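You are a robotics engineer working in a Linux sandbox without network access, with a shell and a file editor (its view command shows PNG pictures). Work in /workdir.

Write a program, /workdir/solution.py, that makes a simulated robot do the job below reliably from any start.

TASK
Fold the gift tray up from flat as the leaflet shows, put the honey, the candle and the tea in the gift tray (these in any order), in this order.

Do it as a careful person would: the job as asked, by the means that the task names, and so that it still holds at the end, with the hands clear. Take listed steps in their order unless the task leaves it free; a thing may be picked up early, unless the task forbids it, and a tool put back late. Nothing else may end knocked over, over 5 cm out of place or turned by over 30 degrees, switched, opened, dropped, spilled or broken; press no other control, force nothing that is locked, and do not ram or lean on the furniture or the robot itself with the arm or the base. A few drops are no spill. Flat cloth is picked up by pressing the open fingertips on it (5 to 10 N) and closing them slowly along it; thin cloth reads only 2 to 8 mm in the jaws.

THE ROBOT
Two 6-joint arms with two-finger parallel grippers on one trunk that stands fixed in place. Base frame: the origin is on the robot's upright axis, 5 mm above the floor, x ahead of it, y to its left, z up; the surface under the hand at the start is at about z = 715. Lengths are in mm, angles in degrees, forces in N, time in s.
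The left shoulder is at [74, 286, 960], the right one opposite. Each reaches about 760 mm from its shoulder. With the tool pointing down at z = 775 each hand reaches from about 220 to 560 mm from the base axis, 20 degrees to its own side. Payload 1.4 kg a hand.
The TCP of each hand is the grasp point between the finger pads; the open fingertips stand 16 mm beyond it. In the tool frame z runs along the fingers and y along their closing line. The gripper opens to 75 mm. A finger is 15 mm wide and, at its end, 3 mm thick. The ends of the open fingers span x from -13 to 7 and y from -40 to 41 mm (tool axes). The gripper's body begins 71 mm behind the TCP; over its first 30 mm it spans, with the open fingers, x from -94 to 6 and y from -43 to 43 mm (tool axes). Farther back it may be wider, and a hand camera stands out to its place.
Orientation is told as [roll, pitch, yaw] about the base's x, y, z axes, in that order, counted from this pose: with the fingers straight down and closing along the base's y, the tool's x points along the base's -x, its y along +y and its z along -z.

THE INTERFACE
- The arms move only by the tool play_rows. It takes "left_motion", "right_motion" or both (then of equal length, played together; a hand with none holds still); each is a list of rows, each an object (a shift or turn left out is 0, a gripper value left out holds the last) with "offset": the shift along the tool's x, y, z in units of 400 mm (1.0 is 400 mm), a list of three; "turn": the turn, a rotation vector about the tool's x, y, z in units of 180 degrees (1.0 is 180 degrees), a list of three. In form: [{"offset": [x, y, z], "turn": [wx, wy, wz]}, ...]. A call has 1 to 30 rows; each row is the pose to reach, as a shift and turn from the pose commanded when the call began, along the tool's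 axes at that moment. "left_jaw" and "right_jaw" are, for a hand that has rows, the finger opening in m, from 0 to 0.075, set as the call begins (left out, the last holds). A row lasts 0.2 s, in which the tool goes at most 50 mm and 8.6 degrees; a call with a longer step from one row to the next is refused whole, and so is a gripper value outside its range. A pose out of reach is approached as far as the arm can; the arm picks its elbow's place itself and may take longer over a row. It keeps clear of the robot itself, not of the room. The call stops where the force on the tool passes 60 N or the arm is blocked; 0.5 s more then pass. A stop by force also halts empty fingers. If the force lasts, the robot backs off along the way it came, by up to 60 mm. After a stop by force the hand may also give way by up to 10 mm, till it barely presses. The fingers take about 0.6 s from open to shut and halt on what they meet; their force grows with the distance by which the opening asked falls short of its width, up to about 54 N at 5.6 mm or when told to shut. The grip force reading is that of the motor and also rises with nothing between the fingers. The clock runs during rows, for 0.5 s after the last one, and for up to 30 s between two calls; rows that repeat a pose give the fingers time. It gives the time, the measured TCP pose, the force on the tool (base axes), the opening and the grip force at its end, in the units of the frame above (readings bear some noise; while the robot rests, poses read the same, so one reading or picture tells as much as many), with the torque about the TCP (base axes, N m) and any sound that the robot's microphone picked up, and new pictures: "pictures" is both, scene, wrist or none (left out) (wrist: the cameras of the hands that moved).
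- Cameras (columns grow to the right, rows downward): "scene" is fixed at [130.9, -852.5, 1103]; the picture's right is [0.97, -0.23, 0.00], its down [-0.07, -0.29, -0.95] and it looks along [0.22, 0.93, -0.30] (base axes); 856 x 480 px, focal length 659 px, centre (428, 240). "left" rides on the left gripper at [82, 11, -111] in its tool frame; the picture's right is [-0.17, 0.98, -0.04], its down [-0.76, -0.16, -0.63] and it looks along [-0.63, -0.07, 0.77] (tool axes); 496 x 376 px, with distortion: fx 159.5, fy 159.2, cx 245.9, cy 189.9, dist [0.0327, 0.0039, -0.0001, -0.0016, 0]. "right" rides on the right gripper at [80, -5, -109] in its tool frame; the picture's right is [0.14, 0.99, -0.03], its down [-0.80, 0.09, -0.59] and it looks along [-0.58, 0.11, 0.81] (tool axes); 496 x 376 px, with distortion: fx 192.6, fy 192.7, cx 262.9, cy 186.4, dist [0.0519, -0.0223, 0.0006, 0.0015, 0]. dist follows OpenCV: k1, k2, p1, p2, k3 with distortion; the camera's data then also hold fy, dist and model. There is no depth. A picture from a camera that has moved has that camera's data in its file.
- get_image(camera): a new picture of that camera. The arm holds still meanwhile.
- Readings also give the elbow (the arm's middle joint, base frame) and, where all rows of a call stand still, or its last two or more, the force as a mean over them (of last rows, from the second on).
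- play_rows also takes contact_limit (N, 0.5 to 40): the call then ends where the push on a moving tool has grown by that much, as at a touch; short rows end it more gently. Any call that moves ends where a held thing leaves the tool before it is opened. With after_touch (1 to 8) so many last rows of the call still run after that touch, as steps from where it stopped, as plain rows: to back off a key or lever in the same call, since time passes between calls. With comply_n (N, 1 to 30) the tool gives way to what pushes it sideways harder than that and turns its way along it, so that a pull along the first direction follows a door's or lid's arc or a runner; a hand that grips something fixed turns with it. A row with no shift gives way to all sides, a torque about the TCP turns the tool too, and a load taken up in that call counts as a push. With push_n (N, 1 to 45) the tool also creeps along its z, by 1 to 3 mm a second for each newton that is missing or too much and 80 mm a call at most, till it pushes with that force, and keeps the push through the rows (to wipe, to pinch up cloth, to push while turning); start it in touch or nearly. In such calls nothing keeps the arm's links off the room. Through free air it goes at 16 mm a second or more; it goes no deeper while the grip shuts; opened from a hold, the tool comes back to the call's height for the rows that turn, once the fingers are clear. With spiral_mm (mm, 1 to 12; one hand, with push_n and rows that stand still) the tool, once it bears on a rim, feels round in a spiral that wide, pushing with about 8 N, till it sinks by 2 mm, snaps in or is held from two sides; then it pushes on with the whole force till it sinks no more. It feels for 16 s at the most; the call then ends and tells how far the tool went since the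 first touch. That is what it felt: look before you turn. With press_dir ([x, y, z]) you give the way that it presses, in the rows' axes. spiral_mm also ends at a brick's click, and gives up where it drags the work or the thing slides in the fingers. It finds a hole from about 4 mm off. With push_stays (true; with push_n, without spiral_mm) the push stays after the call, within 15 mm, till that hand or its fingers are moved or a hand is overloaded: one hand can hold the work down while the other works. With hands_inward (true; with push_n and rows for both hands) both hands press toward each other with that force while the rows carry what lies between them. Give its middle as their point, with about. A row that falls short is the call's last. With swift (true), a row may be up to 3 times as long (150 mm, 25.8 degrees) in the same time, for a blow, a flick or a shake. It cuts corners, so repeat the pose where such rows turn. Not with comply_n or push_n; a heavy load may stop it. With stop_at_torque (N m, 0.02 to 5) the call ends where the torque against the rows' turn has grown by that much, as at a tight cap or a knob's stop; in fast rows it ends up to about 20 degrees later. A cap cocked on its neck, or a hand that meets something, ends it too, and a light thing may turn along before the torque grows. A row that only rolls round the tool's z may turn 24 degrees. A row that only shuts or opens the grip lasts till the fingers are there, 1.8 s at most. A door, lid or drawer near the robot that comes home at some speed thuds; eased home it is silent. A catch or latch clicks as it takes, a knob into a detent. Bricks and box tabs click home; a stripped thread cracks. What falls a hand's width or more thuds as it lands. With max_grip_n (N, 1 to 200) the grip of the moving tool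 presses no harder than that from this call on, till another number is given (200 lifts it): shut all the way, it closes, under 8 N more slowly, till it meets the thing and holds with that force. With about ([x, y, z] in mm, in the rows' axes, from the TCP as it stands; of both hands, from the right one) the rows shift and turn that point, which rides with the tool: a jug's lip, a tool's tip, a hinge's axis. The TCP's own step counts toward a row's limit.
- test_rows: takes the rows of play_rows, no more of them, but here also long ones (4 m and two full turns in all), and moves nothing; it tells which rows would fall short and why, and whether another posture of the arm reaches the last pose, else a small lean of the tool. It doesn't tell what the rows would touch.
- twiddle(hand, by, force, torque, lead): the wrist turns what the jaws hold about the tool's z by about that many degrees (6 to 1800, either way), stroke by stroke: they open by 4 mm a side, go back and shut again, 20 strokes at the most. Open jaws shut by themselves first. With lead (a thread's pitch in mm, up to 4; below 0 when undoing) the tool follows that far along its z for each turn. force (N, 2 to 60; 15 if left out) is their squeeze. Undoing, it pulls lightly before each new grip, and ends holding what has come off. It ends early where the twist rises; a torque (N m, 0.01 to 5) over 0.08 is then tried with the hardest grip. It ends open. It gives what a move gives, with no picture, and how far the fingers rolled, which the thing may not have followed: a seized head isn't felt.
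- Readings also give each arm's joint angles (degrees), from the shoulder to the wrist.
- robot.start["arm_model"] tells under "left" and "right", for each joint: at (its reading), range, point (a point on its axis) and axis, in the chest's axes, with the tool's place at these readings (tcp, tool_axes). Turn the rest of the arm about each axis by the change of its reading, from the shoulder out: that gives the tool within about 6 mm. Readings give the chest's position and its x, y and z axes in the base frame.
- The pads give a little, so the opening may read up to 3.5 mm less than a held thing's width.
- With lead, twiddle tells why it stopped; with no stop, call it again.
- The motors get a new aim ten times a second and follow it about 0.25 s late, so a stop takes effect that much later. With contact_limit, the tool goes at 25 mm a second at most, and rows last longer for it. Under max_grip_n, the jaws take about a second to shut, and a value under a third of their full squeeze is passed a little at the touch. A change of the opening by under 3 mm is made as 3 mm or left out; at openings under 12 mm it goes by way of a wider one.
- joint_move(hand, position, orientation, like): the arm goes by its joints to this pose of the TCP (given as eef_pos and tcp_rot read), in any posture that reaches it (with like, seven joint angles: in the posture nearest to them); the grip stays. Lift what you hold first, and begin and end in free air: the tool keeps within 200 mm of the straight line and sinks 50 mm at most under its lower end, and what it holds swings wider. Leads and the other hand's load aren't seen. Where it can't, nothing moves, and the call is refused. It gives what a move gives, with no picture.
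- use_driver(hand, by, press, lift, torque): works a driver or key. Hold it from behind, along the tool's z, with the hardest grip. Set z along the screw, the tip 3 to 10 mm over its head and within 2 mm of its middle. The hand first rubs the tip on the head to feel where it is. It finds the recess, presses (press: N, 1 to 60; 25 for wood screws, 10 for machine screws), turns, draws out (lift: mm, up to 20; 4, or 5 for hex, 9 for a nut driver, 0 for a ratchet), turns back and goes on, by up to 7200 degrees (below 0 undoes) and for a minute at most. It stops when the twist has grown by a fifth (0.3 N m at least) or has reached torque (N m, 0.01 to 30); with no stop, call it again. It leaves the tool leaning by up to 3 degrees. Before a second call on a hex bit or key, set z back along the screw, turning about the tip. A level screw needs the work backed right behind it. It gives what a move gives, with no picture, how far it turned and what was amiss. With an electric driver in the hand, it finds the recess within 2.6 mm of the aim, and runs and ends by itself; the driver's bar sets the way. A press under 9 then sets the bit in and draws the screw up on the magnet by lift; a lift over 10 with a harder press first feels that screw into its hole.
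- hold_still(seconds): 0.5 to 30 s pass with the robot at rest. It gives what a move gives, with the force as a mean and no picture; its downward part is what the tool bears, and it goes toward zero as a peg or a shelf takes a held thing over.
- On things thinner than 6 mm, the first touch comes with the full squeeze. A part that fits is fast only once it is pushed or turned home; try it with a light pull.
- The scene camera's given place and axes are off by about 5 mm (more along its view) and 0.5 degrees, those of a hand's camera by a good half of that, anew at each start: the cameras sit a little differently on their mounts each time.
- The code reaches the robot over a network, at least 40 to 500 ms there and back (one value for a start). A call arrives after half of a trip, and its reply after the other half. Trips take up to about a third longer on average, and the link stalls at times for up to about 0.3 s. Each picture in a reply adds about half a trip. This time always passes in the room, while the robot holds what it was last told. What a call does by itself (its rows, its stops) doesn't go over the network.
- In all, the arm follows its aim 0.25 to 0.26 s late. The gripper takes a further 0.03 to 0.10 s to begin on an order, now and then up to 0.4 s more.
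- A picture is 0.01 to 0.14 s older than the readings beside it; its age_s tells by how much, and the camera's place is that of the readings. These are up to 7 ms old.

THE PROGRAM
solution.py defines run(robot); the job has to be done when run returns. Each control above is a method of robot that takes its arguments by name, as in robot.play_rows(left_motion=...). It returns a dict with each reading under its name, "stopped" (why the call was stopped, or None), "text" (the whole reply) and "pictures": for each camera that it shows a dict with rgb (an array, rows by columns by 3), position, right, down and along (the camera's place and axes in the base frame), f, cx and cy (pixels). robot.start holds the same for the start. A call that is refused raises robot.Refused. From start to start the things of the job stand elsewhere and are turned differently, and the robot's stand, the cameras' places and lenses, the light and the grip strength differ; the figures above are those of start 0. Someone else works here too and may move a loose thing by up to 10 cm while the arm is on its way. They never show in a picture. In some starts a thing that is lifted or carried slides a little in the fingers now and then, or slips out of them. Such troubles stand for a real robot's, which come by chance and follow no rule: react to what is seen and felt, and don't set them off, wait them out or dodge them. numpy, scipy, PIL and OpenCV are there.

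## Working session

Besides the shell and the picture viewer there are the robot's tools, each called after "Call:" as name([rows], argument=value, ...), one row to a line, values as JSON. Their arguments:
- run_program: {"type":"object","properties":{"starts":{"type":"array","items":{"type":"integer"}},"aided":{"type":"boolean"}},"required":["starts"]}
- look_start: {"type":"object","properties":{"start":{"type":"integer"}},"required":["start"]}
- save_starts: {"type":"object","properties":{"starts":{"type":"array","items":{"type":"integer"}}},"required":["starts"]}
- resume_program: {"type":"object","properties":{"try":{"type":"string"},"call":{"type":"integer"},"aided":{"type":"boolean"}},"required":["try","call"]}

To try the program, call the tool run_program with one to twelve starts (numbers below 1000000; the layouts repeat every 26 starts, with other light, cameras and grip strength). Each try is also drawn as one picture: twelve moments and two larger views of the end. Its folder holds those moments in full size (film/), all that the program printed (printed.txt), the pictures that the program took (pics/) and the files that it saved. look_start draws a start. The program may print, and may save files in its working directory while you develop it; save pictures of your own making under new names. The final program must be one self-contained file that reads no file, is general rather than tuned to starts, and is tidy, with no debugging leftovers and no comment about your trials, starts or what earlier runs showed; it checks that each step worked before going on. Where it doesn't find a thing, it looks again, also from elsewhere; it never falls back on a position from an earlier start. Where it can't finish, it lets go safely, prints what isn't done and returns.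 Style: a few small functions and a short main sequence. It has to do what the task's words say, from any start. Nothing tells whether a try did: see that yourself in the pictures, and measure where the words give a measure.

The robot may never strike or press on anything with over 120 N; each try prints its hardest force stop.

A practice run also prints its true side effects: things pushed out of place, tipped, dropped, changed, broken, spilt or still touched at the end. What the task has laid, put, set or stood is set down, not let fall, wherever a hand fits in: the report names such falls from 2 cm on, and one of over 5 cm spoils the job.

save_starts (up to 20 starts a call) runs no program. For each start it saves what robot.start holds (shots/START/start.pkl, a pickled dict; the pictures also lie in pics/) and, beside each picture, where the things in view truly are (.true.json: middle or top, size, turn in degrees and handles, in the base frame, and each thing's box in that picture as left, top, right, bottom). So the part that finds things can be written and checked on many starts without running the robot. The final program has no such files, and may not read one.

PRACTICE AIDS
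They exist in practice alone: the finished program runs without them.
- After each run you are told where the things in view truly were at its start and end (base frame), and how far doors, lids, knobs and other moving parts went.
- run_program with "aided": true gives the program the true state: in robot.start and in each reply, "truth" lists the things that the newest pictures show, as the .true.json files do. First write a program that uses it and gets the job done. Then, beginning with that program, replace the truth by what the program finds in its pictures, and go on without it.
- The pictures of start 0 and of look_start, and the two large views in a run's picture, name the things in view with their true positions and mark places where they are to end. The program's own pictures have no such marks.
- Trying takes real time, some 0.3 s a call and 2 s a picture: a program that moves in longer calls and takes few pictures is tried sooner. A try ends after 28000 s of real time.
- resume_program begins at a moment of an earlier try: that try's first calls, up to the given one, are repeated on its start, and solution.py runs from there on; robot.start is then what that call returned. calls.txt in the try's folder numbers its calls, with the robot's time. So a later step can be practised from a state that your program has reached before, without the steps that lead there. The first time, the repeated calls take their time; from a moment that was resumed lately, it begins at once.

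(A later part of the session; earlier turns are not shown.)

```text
truly, parts that move: gift tray right inner wall turns from 90 (shut) to 0 (open) degrees: 0 at the start, -0.3 to 118.8 on the way, 85.6 at the end; gift tray right wall top turns from 90 (shut) to 0 (open) degrees: 0 at the start, 0 to 99.8 on the way, 93.6 at the end; gift tray right outer wall turns from 90 (shut) to 0 (open) degrees: 0 at the start, 0 to 90.5 on the way, 89.5 at the end; gift tray right front ear turns from 90 (shut) to 0 (open) degrees: 0 at the start, -22.8 to 154.2 on the way, 89.6 at the end; gift tray right back ear turns from 90 (shut) to 0 (open) degrees: 0 at the start, -12.8 to 149.9 on the way, 89.6 at the end; gift tray left front ear turns from 90 (shut) to 0 (open) degrees: 0 at the start, -22.8 to 154.4 on the way, 89.6 at the end; gift tray front wall turns from 90 (shut) to 0 (open) degrees: 0 at the start, 0 to 144.4 on the way, 89.4 at the end; gift tray back wall turns from 90 (shut) to 0 (open) degrees: 0 at the start, 0 to 140.7 on the way, 89.9 at the end
Trying again to put all three items in the tray: the honey has moved
Trying again to put all three items in the tray: there is no room to take the honey
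Trying again to put all three items in the tray: there is no room to take the honey
Trying again to put all three items in the tray: there is no room to take the honey
Trying again to put all three items in the tray: there is no room to take the honey
Trying again to put all three items in the tray: there is no room to take the honey
Trying again to put all three items in the tray: there is no room to take the honey
Trying again to put all three items in the tray: there is no room to take the honey
Trying again to put all three items in the tray: there is no room to take the honey
Trying again to put all three items in the tray: there is no room to take the honey
Not done: could not put all three items in the tray; the steps after it are left undone.

start 97: the program ran to its end; ended at 1626 s after 783 calls; force stops 0; side effects: none; picture: runs/151_start97/film.png
truly, at the start (base frame, mm): gift tray middle [295.0, 69.0, 715.0], turned -55.0 degrees; honey middle [145.0, 478.0, 742.0], turned 63.0 degrees; gift tray inside top [298.0, 71.0, 717.0], turned -55.0 degrees; candle middle [441.0, -131.0, 747.0], turned -107.0 degrees; tea middle [390.0, -208.0, 754.0], turned -89.0 degrees; leaflet middle [506.0, 347.0, 834.0], turned -48.0 degrees; gift tray right front ear middle [295.0, -90.0, 715.0], turned to 0.0 degrees (shut 90.0, open 0.0); gift tray right wall top middle [387.0, -62.0, 715.0], turned to 0.0 degrees (shut 90.0, open 0.0); gift tray right outer wall middle [370.0, -37.0, 715.0], turned to 0.0 degrees (shut 90.0, open 0.0); gift tray right inner wall middle [404.0, -85.0, 715.0], turned to 0.0 degrees (shut 90.0, open 0.0); gift tray front wall middle [219.0, 15.0, 715.0], turned to 0.0 degrees (shut 90.0, open 0.0);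 gift tray left back ear middle [294.0, 227.0, 715.0], turned to 0.0 degrees (shut 90.0, open 0.0); gift tray right back ear middle [445.0, 16.0, 715.0], turned to 0.0 degrees (shut 90.0, open 0.0); gift tray back wall middle [371.0, 123.0, 715.0], turned to 0.0 degrees (shut 90.0, open 0.0); gift tray left outer wall middle [219.0, 175.0, 715.0], turned to 0.0 degrees (shut 90.0, open 0.0); gift tray left wall top middle [202.0, 199.0, 715.0], turned to 0.0 degrees (shut 90.0, open 0.0)
truly, at the end (base frame, mm): gift tray middle [392.0, 73.0, 715.0], turned -90.0 degrees; honey middle [365.0, 27.0, 745.0], turned 67.0 degrees; gift tray inside top [396.0, 73.0, 717.0], turned -90.0 degrees; candle middle [406.0, 62.0, 750.0], turned -157.0 degrees; tea middle [361.0, 113.0, 757.0], turned -104.0 degrees; leaflet middle [506.0, 347.0, 834.0], turned -48.0 degrees; gift tray left wall top middle [392.0, 173.0, 768.0], turned to 92.2 degrees (shut 90.0, open 0.0); gift tray left outer wall middle [392.0, 177.0, 742.0], turned to 89.5 degrees (shut 90.0, open 0.0); gift tray left inner wall middle [392.0, 170.0, 742.0], turned to 87.0 degrees (shut 90.0, open 0.0); gift tray front wall middle [326.0, 73.0, 742.0], turned to 90.2 degrees (shut 90.0, open 0.0); gift tray right wall top middle [393.0, -27.0, 769.0], turned to 90.4 degrees (shut 90.0, open 0.0); gift tray back wall middle [459.0, 74.0, 742.0], turned to 89.4 degrees (shut 90.0, open 0.0); gift tray right outer wall middle [393.0, -30.0, 742.0], turned to 89.5 degrees (shut 90.0, open 0.0); gift tray right inner wall middle [393.0, -23.0, 742.0], turned to 88.8 degrees (shut 90.0, open 0.0)
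truly, parts that move: gift tray right front ear turns from 90 (shut) to 0 (open) degrees: 0 at the start, -58.8 to 155.7 on the way, 89.6 at the end; gift tray right wall top turns from 90 (shut) to 0 (open) degrees: 0 at the start, 0 to 99.9 on the way, 90.4 at the end; gift tray right outer wall turns from 90 (shut) to 0 (open) degrees: 0 at the start, 0 to 90.5 on the way, 89.5 at the end; gift tray right inner wall turns from 90 (shut) to 0 (open) degrees: 0 at the start, -0.2 to 111.1 on the way, 88.8 at the end; gift tray front wall turns from 90 (shut) to 0 (open) degrees: 0 at the start, 0 to 154.8 on the way, 90.2 at the end; gift tray left back ear turns from 90 (shut) to 0 (open) degrees: 0 at the start, -36.9 to 148.6 on the way, 89.6 at the end; gift tray right back ear turns from 90 (shut) to 0 (open) degrees: 0 at the start, -36.9 to 152.1 on the way, 89.6 at the end; gift tray back wall turns from 90 (shut) to 0 (open) degrees: 0 at the start, 0 to 148.9 on the way, 89.4 at the end
Done: the tray is folded and the honey, the candle and the tea are in it.

start 98: the program ran to its end; ended at 1372 s after 735 calls; force stops 1, the hardest at 60 N; side effects: none; picture: runs/151_start98/film.png
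truly, at the start (base frame, mm): gift tray middle [374.0, -103.0, 719.0], turned -99.0 degrees; honey middle [617.0, 187.0, 746.0], turned -144.0 degrees; gift tray inside top [378.0, -104.0, 721.0], turned -99.0 degrees; candle middle [409.0, -374.0, 754.0], turned 73.0 degrees; tea middle [491.0, -378.0, 758.0], turned 142.0 degrees; gift tray left front ear middle [304.0, 39.0, 719.0], turned to 0.0 degrees (shut 90.0, open 0.0); gift tray front wall middle [282.0, -88.0, 719.0], turned to 0.0 degrees (shut 90.0, open 0.0); gift tray left outer wall middle [395.0, 25.0, 719.0], turned to 0.0 degrees (shut 90.0, open 0.0); gift tray left wall top middle [400.0, 55.0, 719.0], turned to 0.0 degrees (shut 90.0, open 0.0); gift tray left inner wall middle [404.0, 84.0, 719.0], turned to 0.0 degrees (shut 90.0, open 0.0); gift tray right inner wall middle [344.0, -290.0, 719.0], turned to 0.0 degrees (shut 90.0, open 0.0); gift tray left back ear middle [486.0, 10.0, 719.0], turned to 0.0 degrees (shut 90.0, open 0.0); gift tray right wall top middle [349.0, -261.0, 719.0], turned to 0.0 degrees (shut 90.0, open 0.0); gift tray right outer wall middle [353.0, -231.0, 719.0], turned to 0.0 degrees (shut 90.0, open 0.0); gift tray right front ear middle [263.0, -216.0, 719.0], turned to 0.0 degrees (shut 90.0, open 0.0); gift tray back wall middle [466.0, -118.0, 719.0], turned to 0.0 degrees (shut 90.0, open 0.0)
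truly, at the end (base frame, mm): gift tray middle [362.0, -23.0, 719.0], turned -89.0 degrees; honey middle [338.0, -79.0, 749.0], turned 129.0 degrees; gift tray inside top [366.0, -23.0, 721.0], turned -89.0 degrees; candle middle [331.0, 34.0, 757.0], turned 29.0 degrees; tea middle [382.0, -21.0, 761.0], turned -74.0 degrees; gift tray right wall top middle [364.0, -124.0, 772.0], turned to 92.1 degrees (shut 90.0, open 0.0); gift tray right front ear middle [326.0, -124.0, 745.0], turned to 89.6 degrees (shut 90.0, open 0.0); gift tray right outer wall middle [364.0, -127.0, 746.0], turned to 89.5 degrees (shut 90.0, open 0.0); gift tray right inner wall middle [364.0, -120.0, 746.0], turned to 87.1 degrees (shut 90.0, open 0.0); gift tray left wall top middle [360.0, 77.0, 772.0], turned to 89.7 degrees (shut 90.0, open 0.0); gift tray left front ear middle [323.0, 76.0, 745.0], turned to 89.6 degrees (shut 90.0, open 0.0); gift tray left outer wall middle [360.0, 80.0, 746.0], turned to 89.5 degrees (shut 90.0, open 0.0); gift tray left inner wall middle [360.0, 73.0, 746.0], turned to 89.5 degrees (shut 90.0, open 0.0); gift tray front wall middle [295.0, -25.0, 746.0], turned to 89.4 degrees (shut 90.0, open 0.0); gift tray back wall middle [429.0, -22.0, 746.0], turned to 89.4 degrees (shut 90.0, open 0.0)
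truly, parts that move: gift tray left front ear turns from 90 (shut) to 0 (open) degrees: 0 at the start, -18 to 153.6 on the way, 89.6 at the end; gift tray front wall turns from 90 (shut) to 0 (open) degrees: 0 at the start, 0 to 142.5 on the way, 89.4 at the end; gift tray left outer wall turns from 90 (shut) to 0 (open) degrees: 0 at the start, 0 to 90.5 on the way, 89.5 at the end; gift tray left wall top turns from 90 (shut) to 0 (open) degrees: 0 at the start, 0 to 97.5 on the way, 89.7 at the end; gift tray left inner wall turns from 90 (shut) to 0 (open) degrees: 0 at the start, -0.4 to 111.1 on the way, 89.5 at the end; gift tray right inner wall turns from 90 (shut) to 0 (open) degrees: 0 at the start, -0.4 to 109.1 on the way, 87.1 at the end; gift tray left back ear turns from 90 (shut) to 0 (open) degrees: 0 at the start, -22 to 149 on the way, 89.6 at the end; gift tray right wall top turns from 90 (shut) to 0 (open) degrees: 0 at the start, 0 to 99.8 on the way, 92.1 at the end
Trying again to fold the front wall: stopped in row 3 (right hand): the force on the tool passed its limit at 60 N (the readings are from after the stop); the commanded pose is now the measured one
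Done: the tray is folded and the honey, the candle and the tea are in it.

start 99: the program ran to its end; ended at 1548 s after 768 calls; force stops 0; side effects: none; picture: runs/151_start99/film.png
truly, at the start (base frame, mm): gift tray middle [351.0, -26.0, 726.0], turned -39.0 degrees; honey middle [417.0, 338.0, 755.0], turned 107.0 degrees; gift tray inside top [353.0, -23.0, 727.0], turned -39.0 degrees; candle middle [385.0, -353.0, 757.0], turned 103.0 degrees; tea middle [630.0, -248.0, 760.0], turned -32.0 degrees; gift tray right front ear middle [393.0, -179.0, 726.0], turned to 0.0 degrees (shut 90.0, open 0.0); gift tray front wall middle [292.0, -98.0, 726.0], turned to 0.0 degrees (shut 90.0, open 0.0); gift tray right outer wall middle [452.0, -108.0, 726.0], turned to 0.0 degrees (shut 90.0, open 0.0); gift tray left outer wall middle [250.0, 57.0, 726.0], turned to 0.0 degrees (shut 90.0, open 0.0); gift tray left wall top middle [227.0, 75.0, 726.0], turned to 0.0 degrees (shut 90.0, open 0.0); gift tray right wall top middle [475.0, -127.0, 726.0], turned to 0.0 degrees (shut 90.0, open 0.0); gift tray left inner wall middle [204.0, 94.0, 726.0], turned to 0.0 degrees (shut 90.0, open 0.0); gift tray right inner wall middle [497.0, -145.0, 726.0], turned to 0.0 degrees (shut 90.0, open 0.0); gift tray left back ear middle [309.0, 127.0, 726.0], turned to 0.0 degrees (shut 90.0, open 0.0); gift tray left front ear middle [192.0, -15.0, 726.0], turned to 0.0 degrees (shut 90.0, open 0.0); gift tray back wall middle [410.0, 47.0, 726.0], turned to 0.0 degrees (shut 90.0, open 0.0)
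truly, at the end (base frame, mm): gift tray middle [392.0, -10.0, 726.0], turned -85.0 degrees; honey middle [362.0, 43.0, 758.0], turned 127.0 degrees; gift tray inside top [396.0, -10.0, 727.0], turned -85.0 degrees; candle middle [371.0, -71.0, 760.0], turned 13.0 degrees; tea middle [410.0, -7.0, 762.0], turned 80.0 degrees; gift tray right wall top middle [401.0, -110.0, 779.0], turned to 91.7 degrees (shut 90.0, open 0.0); gift tray right front ear middle [364.0, -113.0, 751.0], turned to 89.6 degrees (shut 90.0, open 0.0); gift tray right outer wall middle [402.0, -113.0, 752.0], turned to 89.5 degrees (shut 90.0, open 0.0); gift tray right inner wall middle [401.0, -106.0, 752.0], turned to 87.5 degrees (shut 90.0, open 0.0); gift tray left wall top middle [383.0, 90.0, 779.0], turned to 89.7 degrees (shut 90.0, open 0.0); gift tray left front ear middle [346.0, 86.0, 751.0], turned to 89.6 degrees (shut 90.0, open 0.0); gift tray left outer wall middle [383.0, 93.0, 752.0], turned to 89.5 degrees (shut 90.0, open 0.0); gift tray left inner wall middle [383.0, 86.0, 753.0], turned to 89.5 degrees (shut 90.0, open 0.0); gift tray front wall middle [326.0, -16.0, 752.0], turned to 89.4 degrees (shut 90.0, open 0.0); gift tray back wall middle [459.0, -4.0, 752.0], turned to 89.4 degrees (shut 90.0, open 0.0); leaflet middle [645.0, 95.0, 844.0], turned -85.0 degrees
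truly, parts that move: gift tray right front ear turns from 90 (shut) to 0 (open) degrees: 0 at the start, -10.6 to 153.3 on the way, 89.6 at the end; gift tray front wall turns from 90 (shut) to 0 (open) degrees: 0 at the start, 0 to 139.7 on the way, 89.4 at the end; gift tray right outer wall turns from 90 (shut) to 0 (open) degrees: 0 at the start, 0 to 90.5 on the way, 89.5 at the end; gift tray left outer wall turns from 90 (shut) to 0 (open) degrees: 0 at the start, 0 to 90.5 on the way, 89.5 at the end; gift tray left wall top turns from 90 (shut) to 0 (open) degrees: 0 at the start, 0 to 99.5 on the way, 89.7 at the end; gift tray right wall top turns from 90 (shut) to 0 (open) degrees: 0 at the start, 0 to 99.8 on the way, 91.7 at the end; gift tray left inner wall turns from 90 (shut) to 0 (open) degrees: 0 at the start, -0.1 to 116 on the way, 89.5 at the end; gift tray right inner wall turns from 90 (shut) to 0 (open) degrees: 0 at the start, -0.1 to 110.8 on the way, 87.5 at the end
Done: the tray is folded and the honey, the candle and the tea are in it.

start 100: the program ran to its end; ended at 1373 s after 696 calls; force stops 0; side effects: none; picture: runs/151_start100/film.png
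truly, at the start (base frame, mm): gift tray middle [429.0, -24.0, 718.0], turned 136.0 degrees; honey middle [355.0, 344.0, 745.0], turned 150.0 degrees; gift tray inside top [426.0, -27.0, 720.0], turned 136.0 degrees; candle middle [641.0, -230.0, 751.0], turned -44.0 degrees; tea middle [522.0, -316.0, 757.0], turned -163.0 degrees; gift tray right wall top middle [315.0, 88.0, 718.0], turned to 0.0 degrees (shut 90.0, open 0.0); gift tray right inner wall middle [294.0, 109.0, 718.0], turned to 0.0 degrees (shut 90.0, open 0.0); gift tray right outer wall middle [336.0, 67.0, 718.0], turned to 0.0 degrees (shut 90.0, open 0.0); gift tray right front ear middle [401.0, 132.0, 718.0], turned to 0.0 degrees (shut 90.0, open 0.0); gift tray right back ear middle [272.0, 1.0, 718.0], turned to 0.0 degrees (shut 90.0, open 0.0); gift tray front wall middle [494.0, 43.0, 718.0], turned to 0.0 degrees (shut 90.0, open 0.0); gift tray back wall middle [364.0, -90.0, 718.0], turned to 0.0 degrees (shut 90.0, open 0.0); gift tray left back ear middle [457.0, -180.0, 718.0], turned to 0.0 degrees (shut 90.0, open 0.0); gift tray left outer wall middle [522.0, -115.0, 718.0], turned to 0.0 degrees (shut 90.0, open 0.0); gift tray left wall top middle [543.0, -136.0, 718.0], turned to 0.0 degrees (shut 90.0, open 0.0); gift tray left front ear middle [586.0, -49.0, 718.0], turned to 0.0 degrees (shut 90.0, open 0.0)
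truly, at the end (base frame, mm): gift tray middle [401.0, -16.0, 718.0], turned 85.0 degrees; honey middle [373.0, -61.0, 748.0], turned 109.0 degrees; gift tray inside top [397.0, -15.0, 720.0], turned 85.0 degrees; candle middle [380.0, 43.0, 753.0], turned 118.0 degrees; tea middle [425.0, -20.0, 759.0], turned -80.0 degrees; gift tray left wall top middle [393.0, -116.0, 771.0], turned to 93.7 degrees (shut 90.0, open 0.0); gift tray left back ear middle [356.0, -112.0, 744.0], turned to 89.6 degrees (shut 90.0, open 0.0); gift tray left outer wall middle [392.0, -119.0, 745.0], turned to 89.5 degrees (shut 90.0, open 0.0); gift tray left inner wall middle [393.0, -112.0, 745.0], turned to 85.5 degrees (shut 90.0, open 0.0); gift tray right wall top middle [410.0, 84.0, 771.0], turned to 88.6 degrees (shut 90.0, open 0.0); gift tray right back ear middle [373.0, 87.0, 744.0], turned to 89.6 degrees (shut 90.0, open 0.0); gift tray right outer wall middle [410.0, 87.0, 745.0], turned to 89.5 degrees (shut 90.0, open 0.0); gift tray right inner wall middle [409.0, 80.0, 745.0], turned to 90.6 degrees (shut 90.0, open 0.0); gift tray back wall middle [335.0, -10.0, 745.0], turned to 89.4 degrees (shut 90.0, open 0.0); gift tray front wall middle [468.0, -21.0, 745.0], turned to 89.4 degrees (shut 90.0, open 0.0)
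truly, parts that move: gift tray right wall top turns from 90 (shut) to 0 (open) degrees: 0 at the start, 0 to 99.7 on the way, 88.6 at the end; gift tray right inner wall turns from 90 (shut) to 0 (open) degrees: 0 at the start, -0.1 to 120.3 on the way, 90.6 at the end; gift tray right outer wall turns from 90 (shut) to 0 (open) degrees: 0 at the start, 0 to 90.5 on the way, 89.5 at the end; gift tray right front ear turns from 90 (shut) to 0 (open) degrees: 0 at the start, -31.3 to 147.8 on the way, 89.6 at the end; gift tray right back ear turns from 90 (shut) to 0 (open) degrees: 0 at the start, -61.8 to 152.5 on the way, 89.6 at the end; gift tray front wall turns from 90 (shut) to 0 (open) degrees: 0 at the start, 0 to 147.6 on the way, 89.4 at the end; gift tray back wall turns from 90 (shut) to 0 (open) degrees: 0 at the start, 0 to 155.5 on the way, 89.4 at the end; gift tray left back ear turns from 90 (shut) to 0 (open) degrees: 0 at the start, -61.8 to 156.7 on the way, 89.6 at the end
Trying again to put all three items in the tray: the candle has moved
Done: the tray is folded and the honey, the candle and the tea are in it.
```

```bash
cd /workdir && ls runs/151_start96 runs/151_start91 && cat runs/151_start96/printed.txt | head -50 && cat src/8_pack.py
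```

```text
runs/151_start91:
calls.txt
film
film.png
pics
printed.txt
solution.py

runs/151_start96:
calls.txt
film
film.png
pics
printed.txt
solution.py
Trying again to put all three items in the tray: the honey has moved
Trying again to put all three items in the tray: there is no room to take the honey
Trying again to put all three items in the tray: there is no room to take the honey
Trying again to put all three items in the tray: there is no room to take the honey
Trying again to put all three items in the tray: there is no room to take the honey
Trying again to put all three items in the tray: there is no room to take the honey
Trying again to put all three items in the tray: there is no room to take the honey
Trying again to put all three items in the tray: there is no room to take the honey
Trying again to put all three items in the tray: there is no room to take the honey
Trying again to put all three items in the tray: there is no room to take the honey
Not done: could not put all three items in the tray; the steps after it are left undone.
# ---------------------------------------------------------------- packing

GRIPS = {"honey": 13, "candle": 13, "tea": 1.9}
SLANTS = (0, -15, 15, -30, 30, -40, -50, -58)
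BERTHS = np.array([(-24, 56), (-24, -56), (24, 0)])


def pick_stroke(bench, name, heading, tilt, slack):
    """Take an item by its sides, a little below its top, and lift it."""
    item = bench.things[name]
    footing, height = item.footing(), np.ptp(item.corners()[:, 2])
    T = footing @ pose((0, 0, max(22, height - 22)), (0, 0, heading)) @ hand((0, 0, 0), 0, (tilt, 0)) @ pose((3, 0, 14))
    width = np.ptp(item.corners() @ T[:3, 1])
    wide, before = min(75, width + slack), T @ pose((0, 0, -45))
    return [Key(raised(before, 40), wide), Key(before, wide), Key(T, wide, exact=True),
            Key(raised(before, 40), width, load=item.moved(inv(T) @ item.T))]


def put_stroke(held, spot, heading, tray):
    """Set the item of the key held down in the tray, press it lightly on the base and let go."""
    hold = inv(held.load.moved(held.T @ held.load.T).footing()) @ held.T
    T = tray.T @ pose((*spot, 3), (0, 0, heading + 90 - bearing(hold[:3, 1]))) @ hold
    wide, laden = min(75, held.width + 16), partial(Key, width=held.width, load=held.load)
    return [laden(raised(T, 75)), laden(raised(T, 40), rest=0), laden(raised(T, 16), exact=True),
            laden(raised(T, -2), push=-2 * UP, speed=25, rest=2),
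            Key(raised(T, -2), wide, rest=3), Key(raised(T, 30), wide, rest=0, speed=40),
            Key(raised(T, max(80, 112 + (tray.T - T)[2, 3])), wide)]


def plan_put(bench, name, arm, held):
    shifts = [(0, 0), (10, 0), (-10, 0), (0, 8), (0, -8), (0, 25), (0, -25), (48, 0), (-48, 0)]
    options = [(norm(shift) / 80, arm, partial(put_stroke, held, berth + shift, heading))
               for berth, shift, heading in product(BERTHS, shifts, range(-135, 136, 15))
               if (np.abs(berth + shift) < (36, 70)).all()]
    return bench.choose(options, bench.tray, [name])[2](bench.tray)


def plan_pick(bench, name):
    """The best hold on an item, judged by taking it and by putting it in the tray."""
    def transfer(arm, heading, tilt, slack, _):
        keys = pick_stroke(bench, name, heading, tilt, slack)
        hold = arm, tilt, 0 if item.round() else heading
        if hold not in puts and arm.margin(keys[-1].T) >= 0:
            puts[hold] = plan_put(bench, name, arm, keys[-1])
        return keys + puts.get(hold, [])

    item, options, puts = bench.things[name], [], {}
    for arm, heading, tilt, slack in product(bench.arms, range(0, 360, 15 if item.round() else 90), SLANTS, (34, 18)):
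        width = pick_stroke(bench, name, heading, tilt, slack)[-1].width
        cost = abs(tilt) / 100 + width / 50 + 9 * (width > 62) - slack / 80 + distance(arm.foot, item.T) / 2000
        options.append((cost, arm, partial(transfer, arm, heading, tilt, slack)))
    return bench.choose(options, bench.tray, [name])


def refit(bench, view, name):
    """Refit an item to the view; if it is not where it was thought to be, it has gone astray."""
    item = bench.things.pop(name)
    fitted, error = fit_item([item_evidence(view, item, bench.things.values())], item, False)
    if error < 0.2 and distance(item.T, fitted.T) < 25:
        bench.things[name] = fitted
        bench.vague.discard(name)
    else:
        bench.astray[name] = item


def round_up(bench):
    """Find the items that have gone astray, looking first where they were last."""
    for name, item in list(bench.astray.items()):
        arm = min(bench.arms, key=lambda arm: distance(arm.foot, item.T))
        bench.park(bench.other(arm))
        with suppress(Setback):
            inspect(bench, arm)
        views = [bench.view(arm.name)]
        for heading, aside in ((30, 40), (-30, -40)):
            bench.hover(arm, np.r_[item.T[:2, 3] + (0, aside), bench.tray.T[2, 3]], 170, heading)
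            views.append(bench.view(arm.name))
        bench.things[name] = search(bench, item, views)
        del bench.astray[name]


def take(bench, name):
    """Pick an item up; gives the arm and the keys that it went through."""
    clearance, arm, stroke = plan_pick(bench, name)
    if clearance < -TIGHT:
        raise Setback("there is no room to take the " + name)
    bench.park(bench.other(arm))
    bench.release(arm)
    bench.travel(arm, stroke(bench.tray)[0])
    for stage in (slice(0, 2), slice(1, 3)):
        refit(bench, bench.view(arm.name, near=bench.things[name]), name)
        if bench.astray:
            raise Setback("the %s has moved" % name)
        keys = stroke(bench.tray)[:4]
        if bench.choose([(0, arm, stroke)], bench.tray, [name])[0] < min(0, clearance - 0.1):
            raise Setback("the %s needs another hold" % name)
        arm.follow(keys[stage])
    bench.astray[name] = bench.things.pop(name)
    arm.close_on(keys[-1].width, GRIPS[name])
    arm.follow(keys[-1:])
    if not arm.holds():
        raise Setback("the %s is not in the jaws" % name)
    return arm, keys


def carry(bench, name):
    """Take one item to the tray and see that it, and all that were there, are in it."""
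    arm, pick = take(bench, name)
    held = pick[-1]
    try:
        bench.travel(arm, plan_put(bench, name, arm, held)[0])
        track(bench, arm, load=held.load)
        put = plan_put(bench, name, arm, held)
        bench.travel(arm, put[0])
    except Setback:
        bench.astray[name] = held.load.moved(arm.here() @ held.load.T)
        if arm.holds():  # set it back where it stood
            bench.travel(arm, held)
            arm.follow([Key(pick[-2].T, held.width, load=held.load)] + pick[-2::-1])
        raise
    arm.follow(put[1:4])
    bench.astray[name] = held.load.moved(raised(put[3].T, 2) @ held.load.T)
    arm.follow(put[4:])
    bench.things[name] = bench.astray.pop(name)
    inspect(bench, arm)
    view = bench.view(arm.name)
    for packed in [name for name in GRIPS if name not in unpacked(bench)]:
        refit(bench, view, packed)


def unpacked(bench):
    def inside(item):
        return (np.abs(apply(inv(bench.tray.T), item.T[:3, 3])[:2]) < (54, 82)).all()

    return [name for name in GRIPS if name in bench.astray or not inside(bench.things[name])]


def pack_next(bench):
    """Of the items that stand free, take the one that needs the most tilt: it needs the most room in the tray."""
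    def rank(name):
        clearance, _, stroke = plan_pick(bench, name)
        return min(clearance, 0.5), round(stroke(bench.tray)[0].T[2, 2], 2)

    round_up(bench)
    if unpacked(bench):
        carry(bench, max(unpacked(bench), key=rank))


def pack(bench):
    repeat(bench, partial(pack_next, bench), lambda: not unpacked(bench), 12, "put all three items in the tray")
```

```bash
cd /workdir && cat runs/151_start91/printed.txt | head -70 && cat src/7_fold.py src/9_main.py
```

```text
Trying again to fold the front wall: stopped in row 1 (right hand): the arm was blocked (hand on something outside); the commanded pose is now the measured one
Trying again to close both ends: stopped in row 2 (right hand): the force on the tool passed its limit at 68 N (the readings are from after the stop); the commanded pose is now the measured one
Trying again to close both ends: stopped in row 2 (right hand): the force on the tool passed its limit at 60 N (the readings are from after the stop); the commanded pose is now the measured one
Trying again to close both ends: stopped in row 2 (right hand): the force on the tool passed its limit at 68 N (the readings are from after the stop); the commanded pose is now the measured one
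Trying again to close both ends: the left hand is held up above the place where it is to press
Trying again to close both ends: stopped in row 1 (right hand): the force on the tool passed its limit at 60 N (the readings are from after the stop); the commanded pose is now the measured one
Not done: could not close both ends; the steps after it are left undone.
# ---------------------------------------------------------------- folding

def make(bench, arm, stroke):
    """Go to a stroke's start, look at the tray from there and make the stroke."""
    planned = bench.tray.T
    bench.release(arm)
    bench.travel(arm, stroke(bench.tray)[0])
    bench.failed.append((arm, stroke))
    track(bench, arm)
    if steps(planned, bench.tray.T, 22, 7) > 1:
        bench.failed.pop()
        raise Setback("the tray has moved")
    keys = stroke(bench.tray)
    arm.follow(keys)
    bench.failed.pop()
    for _ in range(3):
        if arm.width > 1 and not keys[-1].width:  # the card clings to a pad: set it down again
            arm.follow(keys[-5:])


def perform(bench, plan, worked=None):
    """Carry out a plan, the other hand holding the tray or at rest, and look at the result."""
    if ease(plan) < 0:
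        raise Setback("there is no room for the hands")
    _, arm, stroke = plan[-1]
    other, bench.unseen, before = bench.other(arm), (arm, worked), bench.tray.curl(worked)
    if len(plan) == 1:
        bench.park(other)
    elif not other.bears_on(plan[0][2](bench.tray)[-1].T):
        bench.park(arm)
        make(bench, other, plan[0][2])
    make(bench, arm, stroke)
    (track if stroke.func in (nudge_stroke, prop_stroke) else inspect)(bench, arm, worked)
    bench.unseen = None
    if worked and bench.tray.curl(worked) < before + 4:
        bench.failed.append((arm, stroke))


def take_stock(bench):
    """Free the hands after a stop, and see what a stroke that broke off has done."""
    bench.recover()
    if bench.unseen:
        (arm, worked), bench.unseen = bench.unseen, None
        bench.park(arm)
        bench.park(bench.other(arm))
        inspect(bench, arm, worked)


def centre(bench):
    """Move the tray to where both arms reach it best."""
    for route in islice(routes(bench), 4):
        if awkwardness(route[-1]) < awkwardness(bench.tray.T) - 0.6:
            plan = plan_move(bench, route, bench.tray)
            if ease(plan) > 0.2:
                return perform(bench, plan)


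def plan_room(bench, planner, now):
    """A move of the tray after which a plan comes out with more ease than now, or None."""
    best, choice = max(0, now + 0.15), None
    for route in islice(routes(bench), 80 if now < 0 else 25):
        score = ease(planner(bench.tray.moved(route[-1])))
        if score > best:
            move = plan_move(bench, route, bench.tray)
            if ease(move) > 0:
                best, choice = score, move
        if best > 0.55:
            break
    return choice


def work(bench, planner, name):
    """Work on a panel, moving the tray first if the hands lack room."""
    planner = partial(planner, bench, name)
    plan = planner(bench.tray)
    move = plan_room(bench, planner, ease(plan)) if ease(plan) < TIGHT else None
    if move:
        perform(bench, move)
        plan = planner(bench.tray)
    perform(bench, plan, name)


def repeat(bench, step, done, tries, what):
    """Do step until done() tells that it has worked."""
    for _ in range(tries):
        try:
            take_stock(bench)
            if done():
                return
            step()
        except (Setback, bench.robot.Refused) as trouble:
            print("Trying again to %s: %s" % (what, trouble))
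    if not done():
        raise GivenUp(what)


def attempt(bench, step, *args):
    """Try a step that helps, but that the job can do without."""
    for _ in range(2):
        with suppress(Setback, bench.robot.Refused):
            take_stock(bench)
            return step(bench, *args)


def fold(bench, planner, name, wanted, least, tries):
    """Work on a panel till it stays at the angle wanted; with each try a little less will do, down to least."""
    demands = iter(np.linspace(wanted, least, tries + 1))
    repeat(bench, partial(work, bench, planner, name), lambda: bench.tray.angles[name] >= next(demands), tries,
           "fold the " + name)


def open_ends(bench):
    """An end is shut once its two tabs have clicked and it stays upright."""
    for outer, tabs in bench.tabs.items():
        if bench.tray.angles[outer] < 72:
            bench.tabs[outer] = 0
        elif tabs >= 2:
            bench.tray = bench.tray.bent({name: 90 for name in PANELS if name.startswith(outer.split()[0])})
    return [outer for outer, tabs in bench.tabs.items() if tabs < 2]


def close_end(bench, turns):
    """Lift an end flap and roll it over. The ends take turns, since a shut end holds the walls up for the other."""
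    def lifted():
        return bench.tray.rim(family(outer))[:, 2].max() > bench.tray.T[2, 3] + 17

    def clicks():
        return sum(arm.clicks for arm in bench.arms)

    outer = next(outer for outer in turns if outer in open_ends(bench))
    if awkwardness(bench.tray.T) > 2.5:
        attempt(bench, centre)
    for wall in WALLS if len(open_ends(bench)) == 2 else ():  # the ears of a leaning wall stand in the flap's way
        plan = plan_prop(bench, wall, bench.tray)
        if ease(plan) > 0:
            perform(bench, plan)
    if not lifted():
        work(bench, plan_nudge, outer)
    if bench.tray.angles[outer] < 15 and bench.tray.curl(outer) > 68:
        work(bench, plan_hoist, outer)
    if lifted():
        before = clicks()
        try:
            work(bench, plan_end, outer)
            if clicks() < before + 2 and bench.tray.angles[outer] > 72:
                work(bench, plan_seat, outer)
            bench.tabs[outer] += 0.7  # staying upright after three rounds counts as much as the two clicks
        finally:
            bench.tabs[outer] += clicks() - before


def seat_end(bench, outer):
    perform(bench, plan_seat(bench, outer, bench.tray))


def fold_tray(bench):
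    """As the leaflet shows: the long walls up, their ears in, each end flap up, over and down into its slots."""
    for wall in sorted(WALLS, key=lambda wall: -ease(plan_wall(bench, wall, bench.tray))):
        fold(bench, plan_wall, wall, 56, 52, 12)
        attempt(bench, centre)
    for wall in WALLS:
        fold(bench, plan_crease, wall, 87, 78, 5)
    for ear in (name for name in PANELS if "ear" in name):
        fold(bench, plan_ear, ear, 70, 60, 5)
    turns = cycle(list(bench.tabs))
    repeat(bench, partial(close_end, bench, turns), lambda: not open_ends(bench), 14, "close both ends")
    bench.tray = bench.tray.bent(dict.fromkeys(PANELS, 90))
    attempt(bench, centre)
    for outer in bench.tabs:
        attempt(bench, seat_end, outer)


# ---------------------------------------------------------------- the job

def withdraw(bench):
    """Take both hands clear of the work."""
    for arm in sorted(bench.arms, key=lambda arm: arm.push.any()) * 2:
        with suppress(Setback, bench.robot.Refused):
            bench.recover()
            bench.park(arm)


def run(robot):
    bench = Bench(robot)
    try:
        repeat(bench, partial(survey, bench), lambda: bench.brink is not None, 3, "find the tray and the three items")
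        fold_tray(bench)
        pack(bench)
        print("Done: the tray is folded and the honey, the candle and the tea are in it.")
    except GivenUp as step:
        print("Not done: could not %s; the steps after it are left undone." % step)
    withdraw(bench)
```

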